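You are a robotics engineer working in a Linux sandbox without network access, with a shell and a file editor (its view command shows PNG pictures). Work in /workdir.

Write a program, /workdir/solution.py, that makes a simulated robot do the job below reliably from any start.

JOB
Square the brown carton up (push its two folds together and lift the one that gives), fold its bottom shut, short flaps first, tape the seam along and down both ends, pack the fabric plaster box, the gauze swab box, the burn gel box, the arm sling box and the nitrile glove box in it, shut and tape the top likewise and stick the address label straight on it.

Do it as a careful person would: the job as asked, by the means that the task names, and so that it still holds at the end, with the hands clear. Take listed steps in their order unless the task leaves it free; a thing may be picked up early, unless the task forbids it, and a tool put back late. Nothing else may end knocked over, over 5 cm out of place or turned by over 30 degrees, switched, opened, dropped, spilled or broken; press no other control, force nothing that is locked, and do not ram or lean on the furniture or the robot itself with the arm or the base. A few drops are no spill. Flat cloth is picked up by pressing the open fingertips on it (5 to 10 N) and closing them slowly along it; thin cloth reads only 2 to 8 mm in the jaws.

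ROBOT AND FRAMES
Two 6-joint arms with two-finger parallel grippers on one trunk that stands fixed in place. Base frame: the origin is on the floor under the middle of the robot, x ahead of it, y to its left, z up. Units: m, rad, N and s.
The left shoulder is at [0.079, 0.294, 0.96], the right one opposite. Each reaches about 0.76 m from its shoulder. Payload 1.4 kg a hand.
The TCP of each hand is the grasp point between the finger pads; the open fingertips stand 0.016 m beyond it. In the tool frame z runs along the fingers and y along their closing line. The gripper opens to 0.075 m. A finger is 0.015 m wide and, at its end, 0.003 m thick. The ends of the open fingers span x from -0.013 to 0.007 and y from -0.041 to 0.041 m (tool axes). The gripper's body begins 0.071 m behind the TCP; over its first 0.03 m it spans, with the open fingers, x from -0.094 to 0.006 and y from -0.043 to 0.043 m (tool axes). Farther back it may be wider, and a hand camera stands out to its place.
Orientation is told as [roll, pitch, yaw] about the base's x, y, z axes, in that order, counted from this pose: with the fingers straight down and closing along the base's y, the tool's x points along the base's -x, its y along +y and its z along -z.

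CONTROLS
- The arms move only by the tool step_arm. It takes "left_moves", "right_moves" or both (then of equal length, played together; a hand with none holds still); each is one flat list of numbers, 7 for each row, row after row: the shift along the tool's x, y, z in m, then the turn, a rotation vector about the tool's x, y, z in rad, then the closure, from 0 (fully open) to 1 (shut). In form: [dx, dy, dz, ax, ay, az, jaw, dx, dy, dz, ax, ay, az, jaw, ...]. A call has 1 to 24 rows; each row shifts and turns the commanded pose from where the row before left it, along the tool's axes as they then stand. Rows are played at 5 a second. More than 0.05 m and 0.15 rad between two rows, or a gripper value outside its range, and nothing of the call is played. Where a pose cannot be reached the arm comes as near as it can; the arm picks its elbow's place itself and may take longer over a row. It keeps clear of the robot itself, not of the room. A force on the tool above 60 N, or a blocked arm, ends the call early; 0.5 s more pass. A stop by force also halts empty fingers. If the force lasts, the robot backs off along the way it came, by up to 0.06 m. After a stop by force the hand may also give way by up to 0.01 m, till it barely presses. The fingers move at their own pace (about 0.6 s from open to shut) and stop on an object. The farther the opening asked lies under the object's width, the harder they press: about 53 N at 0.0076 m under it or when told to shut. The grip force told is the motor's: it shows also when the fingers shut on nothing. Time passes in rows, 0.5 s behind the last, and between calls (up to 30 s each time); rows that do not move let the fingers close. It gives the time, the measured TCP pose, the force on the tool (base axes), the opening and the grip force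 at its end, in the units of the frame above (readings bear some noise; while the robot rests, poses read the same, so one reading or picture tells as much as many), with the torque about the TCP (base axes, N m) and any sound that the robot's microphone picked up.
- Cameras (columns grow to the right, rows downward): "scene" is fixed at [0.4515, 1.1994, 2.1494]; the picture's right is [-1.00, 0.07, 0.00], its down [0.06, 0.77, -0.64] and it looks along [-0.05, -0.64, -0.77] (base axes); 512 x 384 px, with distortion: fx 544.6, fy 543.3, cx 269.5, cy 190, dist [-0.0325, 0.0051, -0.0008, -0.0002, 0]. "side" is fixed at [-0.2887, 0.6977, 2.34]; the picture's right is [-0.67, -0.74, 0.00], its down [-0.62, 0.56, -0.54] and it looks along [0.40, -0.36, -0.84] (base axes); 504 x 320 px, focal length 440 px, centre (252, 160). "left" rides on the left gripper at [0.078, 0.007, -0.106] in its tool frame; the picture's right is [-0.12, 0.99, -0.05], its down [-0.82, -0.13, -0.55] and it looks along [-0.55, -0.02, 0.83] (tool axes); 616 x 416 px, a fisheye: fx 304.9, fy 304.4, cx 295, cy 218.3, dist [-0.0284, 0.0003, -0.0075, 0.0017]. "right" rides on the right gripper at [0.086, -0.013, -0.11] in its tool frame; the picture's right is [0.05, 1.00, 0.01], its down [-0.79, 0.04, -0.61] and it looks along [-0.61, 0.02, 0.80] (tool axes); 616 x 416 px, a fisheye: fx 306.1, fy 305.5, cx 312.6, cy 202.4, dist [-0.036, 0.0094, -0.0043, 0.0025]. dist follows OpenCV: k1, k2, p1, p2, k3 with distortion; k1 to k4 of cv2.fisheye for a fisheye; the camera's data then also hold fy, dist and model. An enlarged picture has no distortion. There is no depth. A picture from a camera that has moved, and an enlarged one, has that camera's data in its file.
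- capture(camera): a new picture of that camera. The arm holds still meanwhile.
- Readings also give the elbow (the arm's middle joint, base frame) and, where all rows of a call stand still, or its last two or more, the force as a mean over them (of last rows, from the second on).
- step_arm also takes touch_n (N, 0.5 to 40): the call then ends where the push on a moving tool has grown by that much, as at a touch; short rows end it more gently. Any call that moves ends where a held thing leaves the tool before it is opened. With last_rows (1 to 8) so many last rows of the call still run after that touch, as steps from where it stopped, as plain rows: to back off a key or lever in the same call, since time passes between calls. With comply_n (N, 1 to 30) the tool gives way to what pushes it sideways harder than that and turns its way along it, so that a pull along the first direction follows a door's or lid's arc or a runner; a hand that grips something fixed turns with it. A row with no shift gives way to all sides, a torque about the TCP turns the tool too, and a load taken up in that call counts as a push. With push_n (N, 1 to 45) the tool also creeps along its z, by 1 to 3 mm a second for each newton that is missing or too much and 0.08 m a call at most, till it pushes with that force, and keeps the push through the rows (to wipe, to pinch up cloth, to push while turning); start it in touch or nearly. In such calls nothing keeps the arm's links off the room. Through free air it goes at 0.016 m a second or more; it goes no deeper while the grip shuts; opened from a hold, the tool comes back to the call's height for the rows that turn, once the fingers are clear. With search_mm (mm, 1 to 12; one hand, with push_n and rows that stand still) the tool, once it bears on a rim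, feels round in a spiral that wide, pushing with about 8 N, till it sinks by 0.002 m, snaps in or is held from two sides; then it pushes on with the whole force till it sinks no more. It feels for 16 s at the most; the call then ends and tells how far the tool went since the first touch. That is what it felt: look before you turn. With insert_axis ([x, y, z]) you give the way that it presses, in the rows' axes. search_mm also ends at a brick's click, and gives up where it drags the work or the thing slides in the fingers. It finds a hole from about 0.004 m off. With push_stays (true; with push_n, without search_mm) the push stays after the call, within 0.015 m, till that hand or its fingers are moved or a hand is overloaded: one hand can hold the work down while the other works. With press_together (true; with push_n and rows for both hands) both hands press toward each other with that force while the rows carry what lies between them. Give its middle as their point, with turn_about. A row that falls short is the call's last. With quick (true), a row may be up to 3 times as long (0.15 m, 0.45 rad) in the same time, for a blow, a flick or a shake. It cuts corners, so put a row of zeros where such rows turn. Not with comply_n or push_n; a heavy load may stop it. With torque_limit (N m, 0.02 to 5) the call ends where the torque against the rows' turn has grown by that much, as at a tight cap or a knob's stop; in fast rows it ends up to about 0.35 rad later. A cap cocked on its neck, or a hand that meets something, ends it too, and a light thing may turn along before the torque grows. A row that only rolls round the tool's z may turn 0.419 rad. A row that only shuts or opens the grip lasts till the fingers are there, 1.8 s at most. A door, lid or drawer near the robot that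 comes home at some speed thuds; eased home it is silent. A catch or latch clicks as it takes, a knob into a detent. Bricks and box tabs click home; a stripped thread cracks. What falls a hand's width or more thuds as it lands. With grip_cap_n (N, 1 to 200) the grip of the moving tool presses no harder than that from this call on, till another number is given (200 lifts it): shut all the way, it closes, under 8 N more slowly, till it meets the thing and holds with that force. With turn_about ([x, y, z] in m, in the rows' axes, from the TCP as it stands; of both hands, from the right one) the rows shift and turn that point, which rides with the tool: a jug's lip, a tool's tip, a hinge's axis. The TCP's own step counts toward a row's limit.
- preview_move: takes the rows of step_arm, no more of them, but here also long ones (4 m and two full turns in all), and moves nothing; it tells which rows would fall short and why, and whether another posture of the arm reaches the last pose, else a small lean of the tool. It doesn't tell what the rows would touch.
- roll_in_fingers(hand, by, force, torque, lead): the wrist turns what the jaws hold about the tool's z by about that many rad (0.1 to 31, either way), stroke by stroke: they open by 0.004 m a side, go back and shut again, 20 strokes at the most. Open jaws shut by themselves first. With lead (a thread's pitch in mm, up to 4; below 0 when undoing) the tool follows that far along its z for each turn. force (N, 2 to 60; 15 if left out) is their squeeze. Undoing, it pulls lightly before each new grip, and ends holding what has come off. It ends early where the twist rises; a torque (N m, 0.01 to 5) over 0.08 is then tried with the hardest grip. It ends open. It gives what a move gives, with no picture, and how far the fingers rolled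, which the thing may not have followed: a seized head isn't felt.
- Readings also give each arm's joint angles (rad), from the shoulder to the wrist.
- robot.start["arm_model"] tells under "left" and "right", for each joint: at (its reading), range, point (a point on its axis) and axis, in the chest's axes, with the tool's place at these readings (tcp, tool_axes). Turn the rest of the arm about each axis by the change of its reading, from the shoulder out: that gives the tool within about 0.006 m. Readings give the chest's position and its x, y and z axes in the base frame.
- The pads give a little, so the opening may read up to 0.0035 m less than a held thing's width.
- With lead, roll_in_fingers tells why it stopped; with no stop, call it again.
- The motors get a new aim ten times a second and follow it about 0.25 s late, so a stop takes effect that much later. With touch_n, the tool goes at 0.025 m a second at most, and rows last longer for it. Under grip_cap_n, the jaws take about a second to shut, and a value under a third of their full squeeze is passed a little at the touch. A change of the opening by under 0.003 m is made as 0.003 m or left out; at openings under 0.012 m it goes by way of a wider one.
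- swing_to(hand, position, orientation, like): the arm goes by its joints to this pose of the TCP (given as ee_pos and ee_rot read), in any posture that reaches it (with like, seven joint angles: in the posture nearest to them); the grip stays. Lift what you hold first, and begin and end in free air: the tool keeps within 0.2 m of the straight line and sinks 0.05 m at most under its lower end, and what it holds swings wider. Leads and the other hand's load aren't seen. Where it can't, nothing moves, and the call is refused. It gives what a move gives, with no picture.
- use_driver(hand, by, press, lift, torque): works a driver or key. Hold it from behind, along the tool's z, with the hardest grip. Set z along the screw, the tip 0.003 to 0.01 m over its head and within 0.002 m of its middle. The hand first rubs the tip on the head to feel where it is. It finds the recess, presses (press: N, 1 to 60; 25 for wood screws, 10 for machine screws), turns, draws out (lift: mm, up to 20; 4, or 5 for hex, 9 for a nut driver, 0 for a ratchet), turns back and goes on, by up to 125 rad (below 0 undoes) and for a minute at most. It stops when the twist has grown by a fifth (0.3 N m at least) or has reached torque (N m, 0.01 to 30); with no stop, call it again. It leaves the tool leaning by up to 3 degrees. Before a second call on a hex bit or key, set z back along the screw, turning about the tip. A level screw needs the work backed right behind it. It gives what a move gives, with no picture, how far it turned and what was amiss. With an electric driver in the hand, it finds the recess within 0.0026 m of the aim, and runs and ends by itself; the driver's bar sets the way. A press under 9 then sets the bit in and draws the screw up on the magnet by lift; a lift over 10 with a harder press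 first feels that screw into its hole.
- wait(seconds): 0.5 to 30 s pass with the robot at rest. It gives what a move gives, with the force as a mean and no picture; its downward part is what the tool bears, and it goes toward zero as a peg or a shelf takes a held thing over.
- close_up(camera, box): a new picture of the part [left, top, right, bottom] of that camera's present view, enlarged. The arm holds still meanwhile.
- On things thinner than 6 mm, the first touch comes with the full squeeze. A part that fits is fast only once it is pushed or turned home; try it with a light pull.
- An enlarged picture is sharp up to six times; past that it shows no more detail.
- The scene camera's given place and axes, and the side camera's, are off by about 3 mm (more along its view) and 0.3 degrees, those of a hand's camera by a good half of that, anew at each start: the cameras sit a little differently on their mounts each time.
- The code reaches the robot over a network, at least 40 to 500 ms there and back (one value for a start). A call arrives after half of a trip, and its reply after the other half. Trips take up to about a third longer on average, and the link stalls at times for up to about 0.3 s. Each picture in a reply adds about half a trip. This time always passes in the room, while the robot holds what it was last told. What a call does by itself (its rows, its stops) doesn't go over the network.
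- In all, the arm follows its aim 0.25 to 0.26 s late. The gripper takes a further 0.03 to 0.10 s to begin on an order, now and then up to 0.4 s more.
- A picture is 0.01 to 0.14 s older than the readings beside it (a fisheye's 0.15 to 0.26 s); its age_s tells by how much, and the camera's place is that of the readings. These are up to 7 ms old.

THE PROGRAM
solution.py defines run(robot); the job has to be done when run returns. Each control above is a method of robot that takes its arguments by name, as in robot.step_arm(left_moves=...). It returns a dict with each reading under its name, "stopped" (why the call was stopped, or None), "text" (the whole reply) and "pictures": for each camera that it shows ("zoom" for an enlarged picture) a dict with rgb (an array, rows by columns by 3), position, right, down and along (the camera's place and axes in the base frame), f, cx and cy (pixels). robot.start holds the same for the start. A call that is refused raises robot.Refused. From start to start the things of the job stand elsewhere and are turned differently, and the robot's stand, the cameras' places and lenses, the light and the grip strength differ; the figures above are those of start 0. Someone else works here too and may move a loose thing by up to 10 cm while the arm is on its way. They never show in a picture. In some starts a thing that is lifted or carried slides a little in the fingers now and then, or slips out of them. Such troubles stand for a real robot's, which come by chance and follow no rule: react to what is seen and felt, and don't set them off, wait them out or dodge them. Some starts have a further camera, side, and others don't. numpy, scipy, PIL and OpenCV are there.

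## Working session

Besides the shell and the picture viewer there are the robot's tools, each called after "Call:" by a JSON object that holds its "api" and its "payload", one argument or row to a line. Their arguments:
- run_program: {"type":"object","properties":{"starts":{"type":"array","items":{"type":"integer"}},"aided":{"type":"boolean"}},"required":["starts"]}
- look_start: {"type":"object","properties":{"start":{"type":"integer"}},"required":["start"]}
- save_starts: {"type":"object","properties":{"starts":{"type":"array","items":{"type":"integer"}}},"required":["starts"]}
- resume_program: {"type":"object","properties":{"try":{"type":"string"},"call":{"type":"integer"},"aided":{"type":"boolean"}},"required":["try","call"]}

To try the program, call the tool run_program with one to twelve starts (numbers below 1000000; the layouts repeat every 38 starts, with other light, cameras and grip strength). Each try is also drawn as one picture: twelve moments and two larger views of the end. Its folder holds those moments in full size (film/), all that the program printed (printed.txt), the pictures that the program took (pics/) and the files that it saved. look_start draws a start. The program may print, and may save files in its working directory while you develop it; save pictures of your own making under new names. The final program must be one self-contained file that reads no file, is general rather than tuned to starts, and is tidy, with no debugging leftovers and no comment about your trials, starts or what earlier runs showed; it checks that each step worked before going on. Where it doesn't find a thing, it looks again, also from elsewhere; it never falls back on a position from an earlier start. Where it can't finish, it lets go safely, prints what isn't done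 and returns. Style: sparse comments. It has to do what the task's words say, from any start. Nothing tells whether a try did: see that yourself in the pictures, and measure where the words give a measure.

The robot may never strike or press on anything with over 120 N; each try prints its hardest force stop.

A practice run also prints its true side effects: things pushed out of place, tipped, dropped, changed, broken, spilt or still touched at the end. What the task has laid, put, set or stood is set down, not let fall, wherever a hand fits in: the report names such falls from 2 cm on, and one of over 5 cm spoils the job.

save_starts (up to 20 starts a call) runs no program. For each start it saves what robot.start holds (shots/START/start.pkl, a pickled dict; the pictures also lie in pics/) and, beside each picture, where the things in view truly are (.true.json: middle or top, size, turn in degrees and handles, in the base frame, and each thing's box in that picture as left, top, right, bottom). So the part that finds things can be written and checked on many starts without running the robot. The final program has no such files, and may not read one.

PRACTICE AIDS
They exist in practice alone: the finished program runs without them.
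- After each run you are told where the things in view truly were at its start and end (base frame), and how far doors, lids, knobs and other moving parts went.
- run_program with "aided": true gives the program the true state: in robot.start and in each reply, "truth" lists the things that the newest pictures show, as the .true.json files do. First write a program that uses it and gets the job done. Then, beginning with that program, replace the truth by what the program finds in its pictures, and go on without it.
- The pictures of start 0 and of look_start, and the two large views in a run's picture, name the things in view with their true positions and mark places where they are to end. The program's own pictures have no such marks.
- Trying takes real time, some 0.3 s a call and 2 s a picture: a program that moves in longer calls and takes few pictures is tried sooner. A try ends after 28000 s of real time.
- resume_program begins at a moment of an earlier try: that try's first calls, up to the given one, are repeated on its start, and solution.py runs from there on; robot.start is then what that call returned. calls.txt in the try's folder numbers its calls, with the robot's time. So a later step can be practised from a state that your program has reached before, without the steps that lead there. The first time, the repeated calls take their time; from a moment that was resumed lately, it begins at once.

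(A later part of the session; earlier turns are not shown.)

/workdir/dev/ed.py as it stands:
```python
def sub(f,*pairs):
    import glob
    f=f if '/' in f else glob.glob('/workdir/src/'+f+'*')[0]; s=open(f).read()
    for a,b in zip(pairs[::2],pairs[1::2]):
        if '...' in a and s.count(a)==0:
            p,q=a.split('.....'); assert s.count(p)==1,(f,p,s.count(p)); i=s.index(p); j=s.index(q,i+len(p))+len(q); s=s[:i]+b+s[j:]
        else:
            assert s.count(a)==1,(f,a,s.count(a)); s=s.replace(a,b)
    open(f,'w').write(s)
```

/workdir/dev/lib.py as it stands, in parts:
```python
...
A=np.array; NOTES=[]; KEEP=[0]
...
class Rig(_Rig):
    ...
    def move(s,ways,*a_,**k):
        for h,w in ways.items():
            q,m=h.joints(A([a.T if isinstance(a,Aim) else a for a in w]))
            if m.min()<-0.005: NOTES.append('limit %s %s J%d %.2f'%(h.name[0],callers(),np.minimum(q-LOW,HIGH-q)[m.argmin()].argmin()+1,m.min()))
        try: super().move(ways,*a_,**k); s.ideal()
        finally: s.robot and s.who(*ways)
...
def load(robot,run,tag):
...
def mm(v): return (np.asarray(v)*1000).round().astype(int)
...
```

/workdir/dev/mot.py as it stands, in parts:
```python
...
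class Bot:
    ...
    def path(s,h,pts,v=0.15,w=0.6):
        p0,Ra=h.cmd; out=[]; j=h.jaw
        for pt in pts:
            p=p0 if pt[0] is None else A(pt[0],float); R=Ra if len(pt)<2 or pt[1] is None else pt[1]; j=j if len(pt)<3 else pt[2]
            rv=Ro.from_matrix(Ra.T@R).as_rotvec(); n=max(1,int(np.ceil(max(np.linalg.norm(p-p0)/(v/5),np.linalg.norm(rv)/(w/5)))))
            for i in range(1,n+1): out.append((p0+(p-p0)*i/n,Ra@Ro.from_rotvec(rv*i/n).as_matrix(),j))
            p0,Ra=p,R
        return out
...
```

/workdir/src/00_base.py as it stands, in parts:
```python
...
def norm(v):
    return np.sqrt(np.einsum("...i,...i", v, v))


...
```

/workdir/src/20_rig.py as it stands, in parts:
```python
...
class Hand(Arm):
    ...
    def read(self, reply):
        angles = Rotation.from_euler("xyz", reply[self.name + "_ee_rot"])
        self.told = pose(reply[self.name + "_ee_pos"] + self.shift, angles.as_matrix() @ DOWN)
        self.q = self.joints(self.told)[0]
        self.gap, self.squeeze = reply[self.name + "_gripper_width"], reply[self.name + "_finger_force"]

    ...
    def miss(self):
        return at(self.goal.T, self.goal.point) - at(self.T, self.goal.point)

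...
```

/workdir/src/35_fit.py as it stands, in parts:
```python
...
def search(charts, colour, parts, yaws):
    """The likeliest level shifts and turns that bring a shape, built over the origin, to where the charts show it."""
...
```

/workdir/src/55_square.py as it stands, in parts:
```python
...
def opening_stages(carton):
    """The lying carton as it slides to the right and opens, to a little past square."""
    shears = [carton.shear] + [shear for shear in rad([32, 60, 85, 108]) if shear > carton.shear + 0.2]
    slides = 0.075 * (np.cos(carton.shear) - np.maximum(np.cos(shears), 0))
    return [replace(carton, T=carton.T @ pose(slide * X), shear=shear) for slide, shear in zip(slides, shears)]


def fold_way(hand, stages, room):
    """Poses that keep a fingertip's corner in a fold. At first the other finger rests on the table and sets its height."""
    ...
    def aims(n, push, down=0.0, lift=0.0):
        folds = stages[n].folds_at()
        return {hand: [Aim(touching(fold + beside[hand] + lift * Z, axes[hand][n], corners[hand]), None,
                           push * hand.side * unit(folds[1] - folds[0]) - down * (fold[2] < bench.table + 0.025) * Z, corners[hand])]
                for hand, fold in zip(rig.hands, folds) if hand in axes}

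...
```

```bash
cd /workdir && cut -c1-175 runs/125_start119/log.txt | sed 's/confirm:179<//'
```

```text
layout 36,-1,55 38,-9,60 40,-8,25 43,-13,40 54,-42,60
== 2 square the carton call 116 t=161 real 0 cpu 0
130 SEE carton push_folds:62 siri 52/99 d 1,0,0/0 sh=2  ERR -6,-1,1/0 sh2 
141 TROUBLE a finger slipped off a fold push_folds:79<square:118<square_up:121<persist:29
149 SEE carton review:201 siri 51/99 d 0,-3,0/-1 sh=2 bt=2 ft=-3 lt=2 rt=4
167 SEE carton push_folds:62 sile 47/99 d 0,0,0/0 sh=2 ft=-4 rt=4 ERR -4,-1,1/0 sh2 
192 SEE carton push_folds:99<square:118 siri 51/99 d -2,-15,0/-11 sh=2 bt=2 ft=-5 lt=2 rt=5
204 SEE carton push_folds:62 siri 51/99 d 0,0,0/0 sh=2 bt=2 ft=-5 lt=2 rt=5 ERR -4,-2,2/0 sh2 ft=0
209 TEXT push_folds:66<square:118<square_up:121 right hand OOR: row 2 (row 2: the arm would meet the robot's body; short by 0.006 m and 0.017 rad)
210 TEXT push_folds:72<square:118<square_up:121 right hand OOR: row 1 (row 1: the arm would meet the robot's body; short by 0.005 m and 0.017 rad)
210 TROUBLE a pose was out of reach play:225<push_folds:72<square:118<square_up:121<persist:29
219 SEE carton review:201 siri 51/99 d -6,1,0/0 sh=2 bb=-2 bt=-2 ft=-4 rt=5
230 SEE carton shove:90 siri 55/99 d 4,-1,0/0 sh=2 bb=-2 ft=-4 rt=5 ERR -6,-2,2/0 sh2 ft=0
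239 SEE carton seek:169<shove:94 siscri 51/99 d -1,0,0/0 sh=2 bb=-3 ft=-3 rt=6 ERR -6,-1,1/0 sh2 
253 SEE carton push_folds:62 siri 50/99 d 0,0,0/0 sh=2 bb=-3 ft=-3 rt=5 ERR -6,-1,1/0 sh2 
256 TEXT push_folds:66<square:118<square_up:121 right hand OOR: row 2 (row 2: the arm would meet the robot's body; short by 0.004 m and 0.017 rad)
257 TEXT push_folds:72<square:118<square_up:121 right hand OOR: row 1 (row 1: the arm would meet the robot's body; short by 0.006 m and 0.017 rad)
257 TROUBLE a pose was out of reach play:225<push_folds:72<square:118<square_up:121<persist:29
259 TEXT passes:89<let_go:200 right hand OOR: row 1 (row 1: the arm would meet the robot's body; short by 0.004 m and 0.017 rad)
263 TEXT loosen:192<passes:89<let_go:203 right hand OOR: row 1 (row 1: the arm would meet the robot's body; short by 0.004 m and 0.017 rad)
264 TEXT loosen:192<passes:89<let_go:203 right hand OOR: row 1 (row 1: the arm would meet the robot's body; short by 0.003 m and 0.017 rad)
271 SEE carton review:201 siri 52/99 d 2,0,0/0 sh=2 fb=-4 rb=-2 ft=-5 lt=2 rt=5
288 SEE carton push_folds:62 sile 50/99 d 1,0,-1/0 sh=2 fb=-4 rb=-2 ft=-5 rt=5 ERR -4,-1,1/0 sh2 fb=0
313 SEE carton push_folds:99<square:118 sisc 50/99 d -7,-14,0/-7 sh=2 fb=-4 rb=-2 bt=2 ft=-5 lt=2 rt=5
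318 TROUBLE there is no room to push the carton's folds push_folds:59<square:118<square_up:121<persist:29
327 SEE carton review:201 siri 50/99 d -6,1,0/0 sh=2 bb=-3 fb=-5 lb=-2 rb=-2 bt=-3 ft=-5 rt=5
339 SEE carton shove:90 siscri 49/99 d 0,0,0/0 sh=1 bb=-4 fb=-5 lb=-2 rb=-2 bt=-3 ft=-4 rt=5 ERR -10,0,0/1 sh2 fb=1 ft=1
348 SEE carton seek:169<shove:94 siscri 50/99 d -1,0,0/0 sh=2 bb=-3 fb=-4 rb=-2 ft=-4 rt=5 ERR -5,-1,0/0 sh2 fb=1
361 SEE carton push_folds:62 siri 50/99 d 0,0,0/0 sh=2 bb=-3 fb=-4 ft=-4 rt=5 ERR -5,-1,0/0 sh2 fb=1
389 SEE carton push_folds:99<square:118 sisc 45/88 d -13,3,-1/-1 sh=92 fb=-4 ft=-4 rt=5
== 3 make room call 389 t=614 real 350 cpu 33
== 4 stand the carton up call 389 t=614 real 350 cpu 33
395 SEE carton stand_up:186 sisc 49/88 d 0,0,0/0 sh=92 fb=-4 ft=-4 rt=6 ERR -5,0,-1/0 sh92 fb=1
399 TEXT stand_up:188<stand:223 stopped in row 4 (right hand): the held thing left the tool; the commanded pose is now the measured one
399 stopped stopped in row 4 (right hand): the held thing left the tool; the commanded pose is now the measured one stand_up:188<stand:223
416 SEE carton stand_up:196<stand:223 sisc 44/72 d 5,-3,0/2 sh=86 bb=-4 ft=-4 rt=5
== 5 fold the bottom's short flaps call 416 t=663 real 389 cpu 36
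425 SEE carton fold_short_flaps:46 scsi 46/79 d 0,0,0/0 sh=87 bb=-4 ft=-2 rt=5 ERR -6,-1,0/0 sh87 rt=0
450 SEE carton fold_short_flaps:57 sisc 48/86 d -2,3,-1/-1 sh=87 bb=-5 fb=-2 lb=83 rb=82 ft=-3 rt=5
452 GAUGE fold_short_flaps:58 lb=83(82?) rb=82(83?)
== 6 fold the bottom's long flaps call 452 t=733 real 442 cpu 42
457 SEE carton fold_long_flaps:139 sisc 48/89 d 0,0,0/0 sh=87 bb=-4 fb=-2 lb=83 rb=82 ft=-2 rt=5 ERR -6,-1,0/0 sh88 
473 MISS carton fold_long_flaps:148 scle 33/77 d -1,2,0/0 sh=87 bb=-5 fb=43 lb=88 rb=91 ft=-3 rt=5 ERR -6,0,0/0 sh88 ft=1 rb=84
495 SEE carton fold_near_flap:129<<genexpr>:149 sisc 56/87 d -4,-4,-1/-1 sh=88 bb=46 fb=44 lb=88 rb=88 ft=-2 rt=5 ERR -6,-1,-1/0 sh88 
497 GAUGE fold_near_flap:130 bb=46(45)
506 SEE carton draw_along:165<fold_long_flaps:151 sisc 56/73 d 3,4,-1/0 sh=88 bb=46 fb=38 lb=87 rb=84 rt=5 ERR -6,-1,-1/0 sh88 
508 GAUGE draw_along:166 bb=46(45) fb=38(39?)
== 7 tape the bottom call 508 t=829 real 563 cpu 47
514 SEE tape gu take:44 sisc 60/94 d 0,1,0/-1 ERR [-6  2  1]/0 tilt0
527 SEE tape gu see_held:193<lay_strip:171 scsi 51/91 d 0,2,-3/0 ERR [-5  0 -3]/11 tilt91
537 SEE carton hold_long_flaps:148 scsi 52/84 d 0,0,0/0 sh=88 bb=45 fb=38 lb=87 rb=84 rt=6 ERR -6,-1,-1/0 sh88 
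547 SEE carton hold_long_flaps:151<lay_strip:172 scsi 54/85 d -1,-1,0/0 sh=88 bb=90 fb=89 lb=90 rb=90 rt=6 ERR -6,-1,-1/0 sh88 rt=0
557 roll 0 True 6 calls off [ 5 -3  0]
570 roll 1 True 10 calls off [ 5 -3 -1]
593 roll 1 True 19 calls off [ 5 -3  3]
609 roll 2 True 6 calls off [-1  1  3]
612 SOUND snap
621 SEE tape gu see_held:193<lay:73 sisc 64/93 d 0,2,0/-1 ERR [-5  1 -1]/0 tilt0
633 SEE carton tape_seam:200 sisc 45/73 d 1,1,0/0 sh=88 bb=90 fb=90 lb=90 rb=90 rt=6 ERR -6,-1,-1/0 sh88 
== 8 make room call 633 t=1015 real 812 cpu 54
```

```bash
cd /workdir && cat > dev/t1.py <<'E'
from lib import *
import glob,re
for d in sorted(glob.glob('/workdir/runs/11[27]_start*'))+['/workdir/runs/125_start119']:
    L=open(d+'/log.txt').read().split('\n')
    try: b,w,lay=load(None,os.path.basename(d),'2')
    except Exception as e: print(d,e); continue
    for i,l in enumerate(L):
        m=re.match(r'(\d+) SEE carton confirm:\d+<push_folds',l)
        if not m: continue
        nxt=next(x for x in L[i+1:] if 'TROUBLE' in x or 'SEE carton' in x)
        res=nxt.split()[2:6] if 'TROUBLE' in nxt else re.search(r'd \S+ sh=\d+',nxt)[0]
        try: f=pickle.load(open(d+'/fit/%s.pkl'%m[1],'rb'))[-1]
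        except Exception as e: f=w.carton
        st=opening_stages(f); out=''
        for h in b.hands:
            way,gap,c=fold_way(h,st,lay.fixed)
            R=way[0][:3,:3]; A=np.c_[f.T[:3,0]*h.side,f.T[:3,2],Z]
            out+=' | %s c%.1f z%s y%s g%d'%(h.name[0],c,(A.T@R[:,2]*100).round().astype(int),(A.T@R[:,1]*100).round().astype(int),gap*1000)
        print(d[-12:].replace('_start',' '),m[1],mm(f.T[:2,3]),out,res)
E
dev/py t1.py
```

```text
112 111 155 [505 164]  | l c10.0 z[ 50  35 -79] y[-77 -24 -59] g0 | r c4.7 z[ 23  74 -64] y[91  8 42] g13 d 3,-4,-1/1 sh=87
/workdir/runs/112_start77 list index out of range
/112 78 180 [460   8]  | l c9.9 z[ 52  57 -64] y[-82  10 -57] g0 | r c5.0 z[ 24  56 -79] y[93 10 36] g18 d 4,-14,0/-2 sh=87
/112 80 180 [393  66]  | l c9.7 z[ 53  32 -79] y[-77 -22 -60] g0 | r c4.8 z[ 22  37 -90] y[92 23 32] g19 d 2,-2,0/1 sh=87
/112 82 123 [422  41]  | l c10.4 z[ 55  27 -79] y[-78 -16 -60] g0 | r c4.8 z[ 36  49 -79] y[92 -5 39] g14 d 4,-1,0/-2 sh=87
/112 87 179 [ 415 -104]  | l c13.1 z[ 44  43 -79] y[-84 -12 -53] g0 | r c4.9 z[ 35  50 -79] y[92 -5 38] g16 d 3,-1,1/1 sh=87
/112 94 154 [385 217]  | l c9.5 z[ 53  31 -79] y[-78 -18 -59] g0 | r c4.6 z[ 38  67 -64] y[ 91 -14  40] g11 d 2,-2,0/1 sh=89
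117 114 183 [411  89]  | l c10.0 z[ 41  46 -79] y[-85 -12 -51] g0 | r c4.7 z[ 36  68 -64] y[ 91 -10  40] g13 d 1,-3,0/-2 sh=88
117 117 169 [ 435 -112]  | l c10.2 z[ 45  41 -79] y[-84  -9 -53] g0 | r c4.8 z[ 33  52 -79] y[93 -1 38] g19 d -3,1,0/-4 sh=87
117 119 127 [334 114]  | l c9.0 z[ 54  28 -79] y[-78 -17 -60] g0 | r c5.0 z[ 37  49 -79] y[92 -6 39] g16 ['a', 'finger', 'slipped', 'off']
117 119 163 [324 111]  | l c8.6 z[ 55  27 -79] y[-79 -15 -60] g0 | r c5.0 z[ 36  50 -79] y[92 -4 39] g15 ['a', 'finger', 'slipped', 'off']
117 119 215 [351 117]  | l c9.5 z[ 56  26 -79] y[-79 -14 -60] g0 | r c4.9 z[ 35  50 -79] y[92 -2 39] g16 d 9,-24,0/1 sh=87
117 121 123 [ 451 -139]  | l c10.9 z[ 44  42 -79] y[-84 -11 -53] g0 | r c4.8 z[ 34  51 -79] y[93 -3 38] g16 d 6,0,0/-2 sh=88
117 124 120 [475 204]  | l c9.3 z[ 48  38 -79] y[-85   0 -52] g0 | r c4.7 z[ 28  72 -64] y[91  2 42] g13 d 0,-7,-1/2 sh=88
117 126 199 [391 132]  | l c9.5 z[ 54  30 -79] y[-78 -19 -60] g0 | r c4.9 z[ 40  66 -64] y[ 90 -15  42] g14 d -3,-13,0/0 sh=87
117 127 167 [457 101]  | l c10.5 z[ 57  52 -64] y[-80  16 -58] g0 | r c4.7 z[ 23  57 -79] y[91 16 38] g16 d 4,-10,0/-1 sh=88
117 128 147 [450 149]  | l c9.4 z[ 54  29 -79] y[-78 -18 -60] g0 | r c4.8 z[ 39  66 -64] y[ 90 -13  42] g17 d 1,-6,0/-1 sh=88
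125 119 130 [333 114]  | l c9.0 z[ 54  28 -79] y[-78 -17 -60] g0 | r c5.0 z[ 37  49 -79] y[92 -6 39] g17 ['a', 'finger', 'slipped', 'off']
125 119 167 [334 111]  | l c8.8 z[ 54  29 -79] y[-78 -19 -60] g0 | r c5.4 z[ 20  37 -90] y[75 53 39] g16 d -2,-15,0/-11 sh=2
125 119 204 [332  96]  | l c9.0 z[ 47  39 -79] y[-73 -34 -60] g0 | r c6.0 z[ 40  15 -90] y[90 11 42] g19 ['a', 'pose', 'was', 'out']
125 119 253 [357  92]  | l c9.1 z[ 48  60 -64] y[-81   4 -58] g0 | r c5.0 z[ 27  33 -90] y[95  8 32] g24 ['a', 'pose', 'was', 'out']
125 119 288 [360  92]  | l c9.4 z[ 49  60 -64] y[-81   4 -58] g0 | r c5.0 z[ 27  33 -90] y[94  8 32] g23 d -7,-14,0/-7 sh=2
125 119 361 [392  67]  | l c10.6 z[ 41  65 -64] y[-81  -6 -58] g0 | r c5.4 z[ 31  29 -90] y[88 26 39] g20 d -13,3,-1/-1 sh=92
```

```bash
cd /workdir && cat dev/solt && sed -n 1,125p dev/lib.py | cut -c1-260
```

```text
#!/bin/sh
# usage: solt 'main args' 'trace args'
printf 'import os,sys\nfor k in ("OMP_NUM_THREADS","OPENBLAS_NUM_THREADS"): os.environ[k]="1"\nsys.path.insert(0,"/workdir/dev")\nfrom main import *\nimport main as M\ndef run(robot):\n    M.persist=lambda b,w,s:s(); trace(%s); main(robot,%s)\n    if lib.TR: untrace()\n' "$2" "$1" > /workdir/solution.py
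cd /tmp && python3 /workdir/solution.py && echo import ok
import glob, os, pickle, time, sys, json
for _f in sorted(glob.glob('/workdir/src/[0-9]*.py')): exec(compile(open(_f).read(),_f,'exec'))
np.set_printoptions(precision=3,suppress=True,linewidth=200)
A=np.array; NOTES=[]; KEEP=[0]
import warnings; warnings.filterwarnings('ignore','Optimal rotation')
def say(*a):
    with open('log.txt','a') as f: print(*a,file=f)
def callers(f=None):
    f=f or sys._getframe(1); out=[]
    while f:
        if '/src/' in f.f_code.co_filename and '20_' not in f.f_code.co_filename and '90_' not in f.f_code.co_filename: out.append('%s:%d'%(f.f_code.co_name,f.f_lineno))
        f=f.f_back
    return '<'.join(out[:3])
def where(e):
    import traceback; return '<'.join('%s:%d'%(t.name,t.lineno) for t in traceback.extract_tb(e.__traceback__)[::-1] if '/src/' in t.filename and t.name not in('feasible','move','go','<lambda>'))
_Rig=Rig
class Rig(_Rig):
    def __init__(s,robot):
        s.n=0; s.T={}; s.fresh=[]; s.t=0; s.take(robot.start); super().__init__(robot)
    def take(s,r):
        s.t=r.get('t',s.t)
        if r.get('truth'):
            s.fresh=s.fresh*KEEP[0]+[t['name'] for t in r['truth']]
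            s.T.update({t['name'].replace('brown carton ',''):t for t in r['truth']})
        for k in r:
            if 'heard' in k and r[k]!='rip': say(s.n,'SOUND',r[k])
    def look(s,name,points=None): return super().look(name,points) if s.robot else s.camera(name)
    def call(s,name,**k):
        if s.robot is None:
            s.n+=1
            for h in s.hands:
                if name=='swing_to' and k['hand']==h.name: h.order=pose(k['position']+h.shift,Rotation.from_euler('xyz',k['orientation']).as_matrix()@DOWN)
                if h.name+'_moves' in k: h.gap=max((1-k[h.name+'_moves'][-1])*OPEN_WIDTH,h.thing.size[1] if isinstance(h.thing,(Box,Gun)) else 0); h.squeeze=5*bool(h.thing)
            s.heard='rip snap'; return {'stopped':None,'text':''}
        try: r=super().call(name,**k)
        except s.robot.Refused as e: say(s.n,'refused',name,e); raise
        s.n+=1; s.take(r)
        s.line=[s.n,name,callers(),r.get('heard') or '']+[l for l in r.get('text','').split('\n') if name=='step_arm' and not l.startswith(('left_','right_','t:','chest','heard','truth')) and 'joints allow' not in l and not l.startswith('stops so')]
        if s.line[4:]: say(s.n,'TEXT',callers(),*[l.replace('out of reach, approached as far as the arm can','OOR')[:170] for l in s.line[4:]])
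        if name!='step_arm': s.who()
        if 't' in r: s.last={a:b for a,b in r.items() if a not in('pictures','truth')}
        if r['stopped']: say(s.n,'stopped',r['stopped'],callers())
        if TR and name=='step_arm' and s.n>=TR['after']:
            n=s.n; txt=TR['fn']() if TR['fn'] else ''
            for cam in TR['cams']:
                c=s.camera(cam); p=TR['p']() if callable(TR['p']) else TR['p']
                v=s.look(cam,A(p)+TR['r']*A([[1,.7,0],[-1,-.7,0],[1,-.7,0],[-1,.7,0]])@c.T[:3,:3].T) if cam in s.fixed else s.look(cam)
                im=cv2.resize((255*(v.rgb[...,::-1]/255.)**.7).astype(np.uint8),(TR['w'],TR['w']*3//4),interpolation=cv2.INTER_AREA); cv2.putText(im,str(n),(2,12),0,.45,(0,255,255),1); TR['ims'].append(im)
            if txt: print(n,txt)
            globals()['MOST_ROWS']=TR['rows']
            if len(TR['ims'])>=TR['most']: untrace(); raise Failed('trace done')
        return r
    def move(s,ways,*a_,**k):
        for h,w in ways.items():
            q,m=h.joints(A([a.T if isinstance(a,Aim) else a for a in w]))
            if m.min()<-0.005: NOTES.append('limit %s %s J%d %.2f'%(h.name[0],callers(),np.minimum(q-LOW,HIGH-q)[m.argmin()].argmin()+1,m.min()))
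        try: super().move(ways,*a_,**k); s.ideal()
        finally: s.robot and s.who(*ways)
    def who(s,*hs):
        with open('who.txt','a') as f: print(*s.line,*['%s%s g%.1f F%s e%s'%(h.name[0],mm(h.T[:3,3]),h.gap*1000,h.felt(h.goal.point).round(1),mm(h.miss)) for h in hs],file=f)
    def grip(s,h,gap,force=200):
        g=super().grip(h,gap,force); f=sys._getframe(1)
        return g if s.robot else CARD if f.f_code.co_name=='pinch_card' else f.f_locals['thing'].size[1] if f.f_code.co_name=='take' else g
    def grip_gently(s,h,w):
        if not s.robot: s.grip(h,w); return w
        n=s.n; g=super().grip_gently(h,w); say(s.n,'GENTLE est %.1f got %.1f %.1fN tries %d'%(w*1e3,g*1e3,h.squeeze,(s.n-n)/2)); return g
    def swing(s,h,T): r=super().swing(h,T); s.ideal(); return r
    def ideal(s):
        for h in s.hands*(s.robot is None):
            q=h.joints(h.goal.T)[0]; h.q=h.joints(h.order)[0]-h.heading*h.stiction+(h.weight(q)-h.torques(q,h.goal.point,h.goal.push))/STIFFNESS; h.told=h.tool(h.q)
    def snap(s,p,r=0.2,cam='scene',tag=None):
        c=s.camera(cam); v=s.look(cam,A(p)+r*A([[1,.7,0],[-1,-.7,0],[1,-.7,0],[-1,.7,0]])@c.T[:3,:3].T)
        if v and s.robot: cv2.imwrite(f's_{s.n:03d}_{tag or cam}.png',v.rgb[...,::-1])
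        return v
    def ang(s):
        return ' '.join(''.join(w[0] for w in n.split()[:2])+'=%d'%t['now'] for n,t in sorted(s.T.items()) if 'now' in t and t['name'] in s.fresh)
    def save(s,tag,*more):
        if s.robot is None: return
        rb=s.robot; s.robot=None; pickle.dump((s,*more),open(f'ck_{tag}.pkl','wb')); s.robot=rb
def load(robot,run,tag):
    o=pickle.load(open(glob.glob(f'/workdir/runs/{run}*/ck_{tag}.pkl')[0],'rb')); o[0].robot=robot; o[0].heard=''
    if robot: o[0].take(robot.start)
    for h in o[0].hands: h.__dict__.setdefault('held',np.zeros((0,4)))
    if not hasattr(h,'park'): choose_parking(o[0],[])
    fix_cast(o[0])
    if len(o)>1:
        o[1].__dict__.setdefault('taped',set()); o[1].__dict__.setdefault('lost',set()); z=o[1].zones
        if isinstance(z,list): o[1].zones={u:[b for a,b in z if a==u] for u,_ in z}
    return o if len(o)>1 else o[0]
def tpose(t): return pose(t['centre'],turn(Z,rad(t['yaw'])))
def wire(im,v,T,size,col=(0,255,255),sc=1):
    c=A(list(product((-.5,.5),repeat=3)))
    for i in range(8):
        for j in range(i):
            if np.abs(c[i]-c[j]).sum()==1:
                uv=v.pixels(at(T,np.linspace(c[i],c[j],6)*size)); cv2.polylines(im,[(((uv+.5)*sc-.5)*8).astype(np.int32)],False,col,1,cv2.LINE_AA,3)
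def grid(ims,cols,out='/workdir/view/a.png',sc=1):
    h=max(i.shape[0] for i in ims); w=max(i.shape[1] for i in ims); M=np.zeros((-(-len(ims)//cols)*h,cols*w,3),np.uint8)
    for k,i in enumerate(ims): M[(k//cols)*h:(k//cols)*h+i.shape[0],(k%cols)*w:(k%cols)*w+i.shape[1]]=i
    cv2.imwrite(out,M if sc==1 else cv2.resize(M,None,fx=sc,fy=sc,interpolation=cv2.INTER_AREA))
def ortho(v,T,x0,x1,y0,y1,res=0.0005,step=0.02):
    xs=np.arange(x0,x1,res); ys=np.arange(y1,y0,-res); P=np.stack([*np.meshgrid(xs,ys),np.zeros((len(ys),len(xs)))],-1)
    uv=v.pixels(at(T,P)).astype(np.float32); im=cv2.remap(v.rgb[...,::-1],uv[...,0],uv[...,1],cv2.INTER_LINEAR)
    im=(255*(im/255.)**0.6).astype(np.uint8)
    if step:
        for x in np.arange(np.ceil(x0/step),x1/step)*step:
            cv2.putText(im,'%d'%round(x*1000),(int((x-x0)/res)-10,10),0,0.35,(0,255,255),1)
            for y in np.arange(np.ceil(y0/step),y1/step)*step: cv2.circle(im,(round((x-x0)/res),round((y1-y)/res)),1,(0,255,255),-1)
        for y in np.arange(np.ceil(y0/step),y1/step)*step: cv2.putText(im,'%d'%round(y*1000),(0,int((y1-y)/res)+4),0,0.35,(0,255,255),1)
    return im
BOXN=['fabric plaster box','gauze swab box','burn gel box','arm sling box','nitrile glove box']
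def true_carton(b,look=True):
    P={}
    if look and b.robot is None: return b.lastc
    if look:
        p=getattr(b,'lastc',None); p=A(b.T['brown carton']['centre']) if p is None else p.T[:3,3]
        for cam in b.fixed:
            b.fresh=[]; b.look(cam,p+0.25*A([[1,.7,0],[-1,-.7,0],[1,-.7,0],[-1,.7,0]])@b.fixed[cam].T[:3,:3].T); P.update({n:t for n,t in b.T.items() if t['name'] in b.fresh})
        for cam in (*b.fixed,'left','right'):
            if sum(n.endswith('flap') for n in P)<3: b.fresh=[]; b.look(cam); P.update({n:t for n,t in b.T.items() if t['name'] in b.fresh})
        if sum(n.endswith('flap') for n in P)<2: print('  no truth'); return b.lastc
    else: P={n:t for n,t in b.T.items() if t['name'] in b.fresh}
    sh=[t['now'] if n[0]!='b' else 180-t['now'] for n,t in P.items() if n.endswith('wall')]
    c=Carton(np.eye(4),rad(sh[0]) if sh else np.pi/2); a=[];w=[]
    for n,t in b.T.items():
```

```bash
cd /workdir && dev/who 125_start119 130 141 170; echo; dev/who 125_start119 167 182 170; echo; dev/who 125_start119 361 378 170; echo; dev/who 117_start126 199 216 170; grep -n "def trace" -A6 dev/lib.py
```

```text
131 push_folds:63 l[327 243 764] g0.0 F[0.5 -1.4 -1.6] e[1 2 1] r[342 -171 770] g16.0 F[0.2 0.4 -0.2] e[4 0 1]
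132 push_folds:65 l[325 245 764] g0.0 F[-0. 0.2 0.2] e[3 1 1]
133 push_folds:65 l[328 245 766] g0.0 F[-0.1 0.1 0.2] e[0 0 -1]
134 push_folds:65 r[346 -170 771] g16.0 F[1.1 1.5 -2.5] e[-1 -1 0]
135 push_folds:66 l[329 248 755] g0.0 F[-0.1 0.5 1.7] e[0 -3 2] r[339 -172 760] g15.6 F[0.8 0.4 0.3] e[7 2 3]
136 push_folds:72 l[329 248 755] g0.0 F[-0.3 1.6 4.2] e[0 0 0] r[339 -172 760] g16.0 F[-1.8 -7.5 7.5] e[0 5 0]
137 push_folds:72 l[329 248 755] g0.0 F[-0.2 1.4 3.9] e[0 0 0] r[339 -172 760] g16.0 F[-0.7 -7.1 5.4] e[0 5 1]
138 push_folds:72 l[329 248 755] g0.0 F[-0.2 1.4 3.9] e[0 0 0] r[339 -173 760] g16.0 F[-0.7 -7.9 5.6] e[0 5 1]
139 push_folds:72 l[329 248 755] g0.0 F[-0.2 1.4 3.9] e[0 0 0] r[339 -173 760] g16.0 F[0.1 -7.7 3.8] e[-1 5 1]
140 push_folds:72 l[329 248 755] g0.0 F[-0.2 1.4 3.9] e[0 0 0] r[339 -173 759] g16.0 F[0.2 -8.3 3.7] e[-1 5 1]
141 push_folds:77 l[323 235 759] g0.0 F[-0.2 9.6 -0.4] e[6 14 -5] r[320 -150 765] g16.4 F[0.4 -6.7 -1.5] e[21 -25 -7]

168 push_folds:63 l[330 241 765] g0.0 F[-0.2 0.1 0.4] e[3 2 0] r[332 -175 769] g20.0 F[-0.4 -0.4 0.7] e[1 0 0]
169 push_folds:65 l[331 241 765] g0.0 F[0.2 -0.5 -0.5] e[1 1 0]
170 push_folds:66 l[327 243 755] g0.0 F[-0.9 2. 4.6] e[5 -1 2] r[326 -176 761] g19.6 F[-1.2 -2.2 5.9] e[6 2 1]
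171 push_folds:72 l[327 242 755] g0.0 F[-0.5 2.9 6.9] e[0 1 0] r[326 -176 761] g20.0 F[-0.9 -6.2 5.3] e[0 5 -1]
172 push_folds:72 l[327 242 755] g0.0 F[-0.5 2.8 6.8] e[0 1 0] r[323 -161 766] g20.0 F[-0. -2. 1.6] e[4 -11 -6]
173 push_folds:72 l[327 242 755] g0.0 F[-0.5 2.8 6.8] e[0 1 0] r[317 -138 763] g20.0 F[2.2 3.9 -7.8] e[9 -19 -3]
174 push_folds:72 l[327 242 755] g0.0 F[-0.4 2.8 6.8] e[0 1 0] r[319 -136 760] g20.0 F[-3.5 -10.8 10.4] e[7 4 1]
175 push_folds:72 l[327 242 755] g0.0 F[-0.4 2.8 6.8] e[0 1 0] r[319 -136 760] g20.0 F[-3.2 -11.3 9.6] e[7 6 1]
176 push_folds:77 l[327 247 752] g0.0 F[-0.2 14.7 1. ] e[0 -3 3] r[318 -139 759] g20.4 F[-0.3 -14.4 0.8] e[7 3 2]
177 push_folds:77 l[345 237 763] g0.0 F[2.3 13.6 -3.8] e[-18 -5 -3] r[291 -141 822] g20.8 F[-1.9 -14.5 0. ] e[36 16 19]
178 push_folds:77 l[346 228 754] g0.0 F[1.2 8.9 -1.9] e[-20 -23 7] r[306 -133 874] g20.4 F[-1.1 -9. 0.7] e[19 36 18]
179 push_folds:77 l[345 230 751] g0.0 F[-6. 22.8 10.1] e[-19 -36 8] r[291 -126 880] g20.8 F[-1.9 -13.6 1.7] e[34 81 34]
180 push_folds:77 l[350 242 751] g0.0 F[0.3 9.7 0.9] e[-24 -23 8] r[263 -113 867] g21.2 F[-3.4 -20.1 2.9] e[63 156 44]
181 push_folds:91 r[308 35 874] g20.0 F[0.7 -0.1 -1.8] e[14 18 23]
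182 push_folds:92 l[333 219 760] g0.0 F[-0.4 1. 2.1] e[-6 1 -3]

362 push_folds:63 l[427 192 767] g0.0 F[0.2 -0.3 -0.5] e[-2 1 -2] r[304 -208 769] g20.0 F[0.9 1.4 -3.2] e[2 1 2]
363 push_folds:65 l[428 192 767] g0.0 F[0.7 -0.9 -1.2] e[-3 1 -2]
364 push_folds:65 l[424 193 765] g0.0 F[0.3 -0.6 -1. ] e[1 0 0]
365 push_folds:65 r[304 -208 770] g20.0 F[0.5 0.9 -2.2] e[2 1 1]
366 push_folds:65 r[307 -206 771] g20.0 F[0.3 0.7 -1.6] e[-1 -1 -1]
367 push_folds:66 l[417 191 755] g0.0 F[0.3 -0.4 1.9] e[8 2 2] r[300 -207 762] g20.0 F[-1. -0.7 2.8] e[6 0 1]
368 push_folds:72 l[418 191 755] g0.0 F[2.3 0.8 4.3] e[-1 0 -1] r[298 -207 761] g20.4 F[-2.2 -5.7 4.3] e[2 5 1]
369 push_folds:72 l[418 191 755] g0.0 F[2.3 0.8 4.3] e[-1 0 -1] r[299 -207 761] g20.4 F[-1.9 -5.6 2.6] e[2 5 1]
370 push_folds:72 l[418 191 755] g0.0 F[2.3 0.8 4.3] e[-1 0 -1] r[298 -208 761] g20.4 F[-1.4 -5.4 0.3] e[2 5 1]
371 push_folds:72 l[418 191 755] g0.0 F[2.3 0.8 4.3] e[-1 0 -1] r[305 -193 768] g20.0 F[-1.2 -3.1 2.1] e[-4 -11 -8]
372 push_folds:72 l[418 191 755] g0.0 F[2.3 0.8 4.3] e[-1 0 -1] r[315 -171 770] g20.0 F[0. -1.2 -0.8] e[-9 -17 -10]
373 push_folds:77 l[422 194 757] g0.0 F[7.9 10.6 -2.7] e[-6 -3 -2] r[312 -173 764] g20.8 F[-6.7 -17.4 7.4] e[-1 3 -3]
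374 push_folds:77 l[425 185 765] g0.0 F[6.9 12.5 -3.7] e[-13 -5 -5] r[290 -169 826] g21.2 F[-5.1 -13. -1.8] e[25 11 14]
375 push_folds:77 l[424 180 759] g0.0 F[2.7 7.7 -1.4] e[-19 -22 1] r[298 -159 870] g20.8 F[-3.2 -7.9 0.1] e[26 30 22]
376 push_folds:77 l[431 185 752] g0.0 F[2.4 10.3 -1.5] e[-26 -35 8] r[287 -144 875] g20.8 F[-5.2 -11.4 0.5] e[54 68 39]
377 push_folds:77 l[426 185 760] g0.0 F[1.6 2.6 -1.6] e[-7 -5 -3] r[360 13 908] g20.0 F[-1.3 -1.1 0.9] e[5 -8 -7]
378 push_folds:91 r[370 28 897] g20.0 F[-1.2 -1.2 6. ] e[0 -6 -6]

200 push_folds:63 l[391 263 763] g0.0 F[0.1 -0.1 -0.1] e[-2 1 0] r[395 -152 769] g14.7 F[0.1 0.2 -0.5] e[-2 -1 -2]
201 push_folds:65 r[394 -153 767] g14.7 F[-0.3 -0.3 0.2] e[-1 0 0]
202 push_folds:66 l[386 263 753] g0.0 F[-0.7 0.9 3.3] e[3 1 2] r[388 -153 757] g14.7 F[-0.9 -1.3 3.9] e[6 0 2]
203 push_folds:72 l[386 262 754] g0.0 F[-1. 3.1 6.5] e[0 0 0] r[380 -138 757] g14.9 F[3.7 1.7 -3.6] e[9 -9 0]
204 push_folds:72 l[386 262 753] g0.0 F[-0.9 3.1 6.4] e[0 0 0] r[380 -138 757] g14.9 F[-9.9 -14.3 18.7] e[8 5 0]
205 push_folds:72 l[386 262 753] g0.0 F[-0.9 3.1 6.4] e[0 0 0] r[380 -138 757] g15.0 F[-6.9 -12.3 13.9] e[7 5 0]
206 push_folds:72 l[386 262 753] g0.0 F[-0.9 3.1 6.4] e[0 0 0] r[380 -138 756] g15.0 F[-5. -11.4 10.8] e[7 5 1]
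207 push_folds:72 l[386 262 753] g0.0 F[-0.9 3.1 6.4] e[0 0 0] r[380 -139 756] g15.0 F[-4.8 -11.9 10.4] e[7 6 1]
208 push_folds:77 l[386 265 750] g0.0 F[-0.6 14.7 0.5] e[0 -3 3] r[379 -136 756] g13.8 F[-1.7 -15.3 4.8] e[9 -2 1]
209 push_folds:77 l[390 247 762] g0.0 F[-0.2 12.9 -3.6] e[-3 4 -4] r[396 -112 857] g14.2 F[0.7 -11.4 3.6] e[-9 -17 -22]
210 push_folds:77 l[387 217 762] g0.0 F[-0.2 2.3 -0.5] e[0 9 -5] r[385 -92 889] g14.7 F[1.1 -0.8 -0.3] e[2 -9 -3]
211 push_folds:77 l[384 195 756] g0.0 F[-1.2 2.6 -1.9] e[4 2 -1] r[383 -68 905] g14.7 F[0.4 -1.4 0.3] e[3 -2 1]
212 push_folds:77 l[386 190 755] g0.0 F[-1. 3.2 -0.4] e[2 1 -1] r[383 -17 898] g14.7 F[-0.8 -2.3 2.2] e[2 -1 1]
213 push_folds:91 r[384 4 892] g15.0 F[0.3 0. 3.9] e[0 -4 1]
214 push_folds:92 l[386 191 752] g0.0 F[-0.6 0.6 -0.5] e[1 -1 3]
215 withdraw:187 l[362 305 783] g0.0 F[0.7 -0.5 -0.8] e[1 1 0]
216 push_folds:94 r[382 47 862] g14.9 F[-1.2 -1.5 6.5] e[1 -2 -1]
145:def trace(p,r=0.3,cams=('scene',),fn=None,rows=24,w=320,after=0,most=99):
146-    TR.update(p=p,r=r,cams=cams,fn=fn,w=w,after=after,rows=rows,most=most); TR.setdefault('ims',[]); globals()['MOST_ROWS']=24 if after else rows
147-def untrace(cols=5):
148-    if TR.get('ims'): grid(TR['ims'],cols); grid(TR['ims'],cols,'trace.png')
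149-    TR.clear(); globals()['MOST_ROWS']=24
150-def mm(v): return (np.asarray(v)*1000).round().astype(int)
151-def cstate(b):
```

```bash
cd /workdir && cat > dev/t3.py <<'E'
from ed import sub
sub('55','''    for push in (4, 4.7, 5.4, 6.1, 6.8):.....        beside[right] -= right.miss @ along * along
''','''    lift = 0.0015
    for push in (0,) * 6 + (3 * on_table,) * 2:  # a fingertip that is pushed along the table jams, so it skims till the folds are met
        beside[right] -= 0.006 * along
        rig.move({left: aims(0, 2.5, 6)[left], right: aims(0, push, push, lift * (not push))[right]}, speed=0.02)
        beside[right] -= right.miss @ along * along
        lift = 0.001 + right.miss[2]
''')
E
dev/py t3.py; dev/sol 'resume=("117_start119",2),upto=3'
```

```text
import ok
```

Call:
{"api": "resume_program", "payload": {
  "try": "117_start119",
  "call": 116,
  "aided": true
}}

```text
start 119: the program ran to its end; ended at 530 s after 186 calls; force stops 1, the hardest at 85 N; side effects: none; picture: runs/126_start119/film.png
truly, at the start (base frame, m): brown carton middle [0.34, 0.115, 0.743], turned -87.0 degrees; fabric plaster box middle [0.282, 0.278, 0.753], turned -79.0 degrees; brown carton inside top [0.295, 0.113, 0.82], turned -87.0 degrees; gauze swab box middle [0.27, 0.375, 0.759], turned 160.0 degrees; burn gel box middle [0.428, 0.427, 0.755], turned 177.0 degrees; arm sling box middle [0.329, -0.408, 0.755], turned 79.0 degrees; nitrile glove box middle [0.424, -0.453, 0.756], turned 149.0 degrees; address label middle [0.48, 0.331, 0.816], turned -84.0 degrees; brown carton left wall middle [0.338, 0.15, 0.749], turned to 2.0 degrees (shut 90.0, open 0.0); brown carton left bottom flap middle [0.253, 0.146, 0.749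], turned to 0.0 degrees (shut 90.0, open 0.0); red tape gun middle [0.449, -0.278, 0.77], turned 0.0 degrees; brown carton left top flap middle [0.423, 0.154, 0.749], turned to 0.0 degrees (shut 90.0, open 0.0); brown carton front bottom flap middle [0.251, 0.111, 0.743], turned to 0.0 degrees (shut 90.0, open 0.0); brown carton front top flap middle [0.429, 0.119, 0.743], turned to 0.0 degrees (shut 90.0, open 0.0); label feeder middle [0.515, 0.335, 0.779], turned -84.0 degrees; brown carton back wall middle [0.347, -0.035, 0.752], turned to 178.0 degrees (shut 90.0, open 0.0)
truly, at the end (base frame, m): brown carton middle [0.347, 0.129, 0.743], turned -110.0 degrees; fabric plaster box middle [0.348, -0.526, 0.753], turned 75.0 degrees; brown carton inside top [0.305, 0.145, 0.82], turned -110.0 degrees; gauze swab box middle [0.27, 0.375, 0.759], turned 160.0 degrees; burn gel box middle [0.432, 0.441, 0.755], turned 175.0 degrees; arm sling box middle [0.329, -0.408, 0.755], turned 79.0 degrees; nitrile glove box middle [0.424, -0.453, 0.756], turned 149.0 degrees; address label middle [0.48, 0.331, 0.816], turned -84.0 degrees; brown carton left bottom flap middle [0.306, 0.266, 0.82], turned to 0.8 degrees (shut 90.0, open 0.0)
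truly, parts that move: brown carton left wall turns from 90 (shut) to 0 (open) degrees: 2 at the start, 2 to 135 on the way, 92.8 at the end; brown carton left bottom flap turns from 90 (shut) to 0 (open) degrees: 0 at the start, 0 to 1 on the way, 0.8 at the end; brown carton left top flap turns from 90 (shut) to 0 (open) degrees: 0 at the start, 0 to 1.3 on the way, 1.3 at the end; brown carton front bottom flap turns from 90 (shut) to 0 (open) degrees: 0 at the start, 0 to 1.3 on the way, 1.3 at the end; brown carton front top flap turns from 90 (shut) to 0 (open) degrees: 0 at the start, 0 to 1.2 on the way, 1.2 at the end; brown carton back wall turns from 90 (shut) to 0 (open) degrees: 178 at the start, 45 to 178 on the way, 87.2 at the end; brown carton right top flap turns from 90 (shut) to 0 (open) degrees: -0 at the start, -0 to -0 on the way, -0 at the end; brown carton right wall turns from 90 (shut) to 0 (open) degrees: 2 at the start, 2 to 135 on the way, 92.8 at the end
trouble: a move was stopped: stopped in row 4 (right hand): the force on the tool passed its limit at 85 N (the readings are from after the stop); the commanded pose is now the measured one
  147 play:222<push_folds:79<square:120<square_up:121<persist:29
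DONE 302 calls 401 s 224 MB
```

```bash
cd /workdir && dev/who 126_start119 134 152 170; cut -c1-150 runs/126_start119/log.txt
```

```text
134 push_folds:66 l[324 244 756] g0.0 F[-0.6 0.8 3.3] e[5 1 2] r[338 -174 760] g15.6 F[-1. -1.6 3.6] e[8 3 3]
135 push_folds:73 l[324 245 756] g0.0 F[-0.1 2.4 5.6] e[-1 0 0] r[339 -168 763] g16.0 F[1.2 1.5 -3.5] e[-1 0 -2]
136 push_folds:73 l[324 245 756] g0.0 F[-0.2 2.5 5.8] e[-1 0 0] r[339 -161 760] g15.6 F[1.7 1.8 -3. ] e[-2 0 -1]
137 push_folds:73 l[324 245 756] g0.0 F[-0. 2.4 5.7] e[-1 0 0] r[339 -161 760] g16.0 F[0.1 -1.2 -0.4] e[-2 5 1]
138 push_folds:73 l[324 245 756] g0.0 F[0. 2.3 5.5] e[-1 0 0] r[341 -158 762] g15.6 F[1. 0.2 -2.9] e[-4 4 0]
139 push_folds:73 l[324 245 756] g0.0 F[-0. 2.4 5.7] e[-1 0 0] r[343 -154 764] g16.0 F[1.3 0.7 -2.6] e[-6 1 -3]
140 push_folds:73 l[324 245 756] g0.0 F[-0. 2.4 5.7] e[-1 0 0] r[343 -150 760] g15.6 F[1.1 0.3 -1.7] e[-6 2 -2]
141 push_folds:73 l[324 245 756] g0.0 F[-0. 2.4 5.7] e[-1 0 0] r[341 -149 760] g15.6 F[1.5 -2.9 0.1] e[-5 5 0]
142 push_folds:73 l[324 245 756] g0.0 F[-0. 2.4 5.7] e[-1 0 0] r[341 -149 760] g15.6 F[1. -3.6 1.3] e[-5 6 0]
143 push_folds:79 l[324 249 752] g0.0 F[-0.2 13.7 -1.4] e[0 -5 4] r[335 -153 759] g14.8 F[0.6 -14.6 1.1] e[2 3 1]
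144 push_folds:79 l[335 244 758] g0.0 F[0.1 16.9 -1.6] e[-12 -11 2] r[328 -152 831] g14.4 F[-1. -17.7 5. ] e[9 15 9]
145 push_folds:79 l[334 240 754] g0.0 F[-2.6 14.8 6. ] e[-10 -29 7] r[343 -134 887] g15.2 F[0.4 -9.8 3. ] e[-9 28 5]
146 push_folds:79 l[333 243 751] g0.0 F[-9.2 25.9 13.1] e[-9 -37 8] r[351 -129 897] g14.4 F[2.3 -16.4 4.5] e[-22 81 17]
147 push_folds:79 stopped in row 4 (right hand): the force on the tool passed its limit at 85 N (the readings are from after the stop); the commanded pose is now the meas
149 passes:89 l[330 230 753] g0.0 F[-0.2 0.2 0. ] e[0 0 0] r[344 -63 901] g15.6 F[1.2 1. -2.6] e[-2 1 0]
150 withdraw:187 l[335 246 791] g0.0 F[-0.8 2.9 0.2] e[-3 -9 4]
151 withdraw:187 r[336 -68 908] g15.6 F[0.8 0.3 -1.8] e[1 5 5]
152 swing_to travel:147 
layout 36,-1,55 38,-9,60 40,-8,25 43,-13,40 54,-42,60
== 2 square the carton call 116 t=161 real 0 cpu 0
129 SEE carton confirm:179<push_folds:62 siri 50/99 d 1,0,0/0 sh=2  ERR -6,-1,1/0 sh2 
147 TEXT push_folds:79<square:120<square_up:121 stopped in row 4 (right hand): the force on the tool passed its limit at 85 N (the readings are from a
147 stopped stopped in row 4 (right hand): the force on the tool passed its limit at 85 N (the readings are from after the stop); the commanded pose i
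147 TROUBLE a move was stopped: stopped in row 4 (right hand): the force on the tool passed its limit at 85 N (the readings are from after the stop); 
158 MISS carton review:201 siri 11/49 d -24,32,0/4 sh=3 rb=-4
164 MISS carton seek:169<find:175 siri 30/99 d 1,0,0/0 sh=2 rb=2 bt=6
175 SEE carton seek:169<find:175 siri 51/99 d 3,-1,-1/0 sh=22 bb=-4 fb=5 rb=3 ft=2 rt=2 ERR -7,-1,-1/0 sh22 
193 SEE carton confirm:179<push_folds:62 siri 48/99 d 0,0,0/0 sh=22 bb=-4 fb=6 rb=4 ft=2 rt=2 ERR -7,-1,-1/0 sh22 
221 MISS carton push_folds:101<square:120 siri 36/17 d 3,9,-1/-2 sh=95 bb=-2 fb=6 rb=4 ft=2 rt=3
227 SEE carton seek:169<find:175 sisc 49/86 d 0,-1,0/0 sh=71 bb=-3 fb=6 lb=2 rb=5 ft=2 rt=2
240 SEE carton confirm:179<push_folds:62 siri 46/81 d 0,-2,0/0 sh=72 fb=5 rb=6 ft=2 rt=2 ERR -5,5,0/0 sh74 rb=0
265 SEE carton push_folds:101<square:120 sisc 44/93 d 4,10,0/-1 sh=77 fb=5 lb=3 rb=6 ft=2 rt=2
277 SEE carton confirm:179<push_folds:62 siri 40/84 d 0,-1,1/0 sh=78 fb=5 lb=3 rb=7 ft=2 rt=2 ERR 3,31,1/0 sh90 rb=1
302 SEE carton push_folds:101<square:120 sisc 45/94 d -8,-3,-1/-3 sh=92 fb=5 rb=7 ft=2 lt=3
== 3 make room call 302 t=529 real 400 cpu 41
```

```bash
cd /workdir && cat > dev/t1.py <<'E'
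import glob,re,numpy as np
for d in sorted(glob.glob('/workdir/runs/1*_start*'))+sorted(glob.glob('/workdir/runs/09*_start*')):
    try: L=open(d+'/who.txt').read().split('\n')
    except: continue
    rows=[]
    for l in L:
        m=re.match(r'(\d+) step_arm push_folds:(7[5-9]).* l\[(.*?)\] g\S+ F\[(.*?)\] e\[(.*?)\] r\[(.*?)\] g\S+ F\[(.*?)\] e\[(.*?)\]',l)
        if m:
            v=[np.array(x.split(),float) for x in m.groups()[2:]]
            rows.append((int(m[1]),np.linalg.norm(v[0]-v[3]),np.linalg.norm(v[1]),np.linalg.norm(v[4]),v[5][1]-v[2][1]))
    out='';last=-9
    for r in rows:
        if r[0]>last+2: out+='\n'*(last>0)+'%s %d:'%(d[14:].replace('_start',' '),r[0]); d0=r[1]
        out+='  %d/%d,%dN/e%d'%(d0-r[1],*r[2:]); last=r[0]
    if out: print(out)
E
dev/py t1.py
```

```text
100 47 130:  0/12,19N/e6  1/16,16N/e20  6/32,7N/e50  4/0,0N/e0
100 47 170:  0/14,16N/e0  16/14,12N/e-1  54/3,3N/e-6  95/3,1N/e-3  153/2,1N/e-5
101 49 175:  0/13,13N/e3  22/13,11N/e-5  58/4,1N/e-7  99/2,1N/e-3  153/2,0N/e-3
112 111 164:  0/13,17N/e4  44/12,10N/e-41  75/2,1N/e-25  105/3,1N/e-7  155/2,2N/e-3
112 78 191:  0/13,12N/e-4  40/13,11N/e-26  72/1,1N/e-28  102/2,1N/e-7  153/1,1N/e-5
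112 80 189:  0/13,13N/e5  0/16,17N/e20  5/15,9N/e53  2/23,15N/e111  153/2,1N/e-1
112 82 133:  0/13,13N/e4  21/14,12N/e-4  64/3,2N/e-10  101/2,1N/e-4  156/2,1N/e-4
112 87 187:  0/12,15N/e3  21/13,12N/e-3  59/3,5N/e-8  102/2,3N/e-4  158/1,2N/e-6
112 94 165:  0/14,14N/e7  33/12,11N/e-23  69/2,3N/e-15  104/3,2N/e-3  160/1,1N/e-5
117 114 194:  0/13,13N/e5  27/14,11N/e-9  63/3,3N/e-7  104/2,1N/e-2  160/2,2N/e-2
117 117 182:  0/13,15N/e4  21/13,13N/e-6  56/4,4N/e-6  100/2,1N/e-6  156/2,1N/e-6
117 119 137:  0/11,9N/e-37
117 119 171:  0/11,6N/e-35
117 119 226:  0/14,14N/e-16  -1/13,12N/e4  2/7,7N/e37  4/25,12N/e94  132/2,2N/e-7
117 121 136:  0/12,13N/e4  25/14,12N/e-8  60/3,2N/e-7  104/2,2N/e-3  161/2,1N/e-5
117 124 128:  0/14,13N/e6  48/12,10N/e-42  83/1,1N/e-40  113/1,1N/e-13  162/2,1N/e-7
117 126 208:  0/14,16N/e1  29/13,11N/e-21  67/2,1N/e-18  98/3,1N/e-4  149/3,3N/e-2
117 127 177:  0/13,14N/e6  0/15,14N/e22  6/10,8N/e54  8/12,14N/e109  160/2,1N/e-5
117 128 157:  0/14,15N/e4  41/12,8N/e-32  71/2,1N/e-21  103/3,1N/e-5  155/2,1N/e-3
125 119 141:  0/9,6N/e-39
125 119 176:  0/14,14N/e6  0/14,14N/e21  3/9,9N/e59  3/25,13N/e117  2/9,20N/e179
125 119 297:  0/13,12N/e8  0/14,14N/e19  1/9,8N/e55  3/11,13N/e111  0/14,22N/e177
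125 119 373:  0/13,20N/e6  0/14,14N/e16  4/8,8N/e52  3/10,12N/e103  146/3,1N/e-3
126 119 143:  0/13,14N/e8  0/16,18N/e26  5/16,10N/e57  2/30,17N/e118  74/0,0N/e0
126 119 206:  0/14,16N/e11  72/2,2N/e-23  95/2,1N/e-1  143/2,0N/e1
126 119 251:  0/3,5N/e-14  21/0,4N/e-14  70/0,2N/e-9
126 119 289:  0/2,4N/e-15  53/1,4N/e5
099 49 179:  0/13,14N/e3  0/16,14N/e16  2/12,7N/e49  2/28,10N/e99  44/0,0N/e0
099 49 224:  0/0,1N/e-140
099 49 262:  0/0,3N/e-132
```

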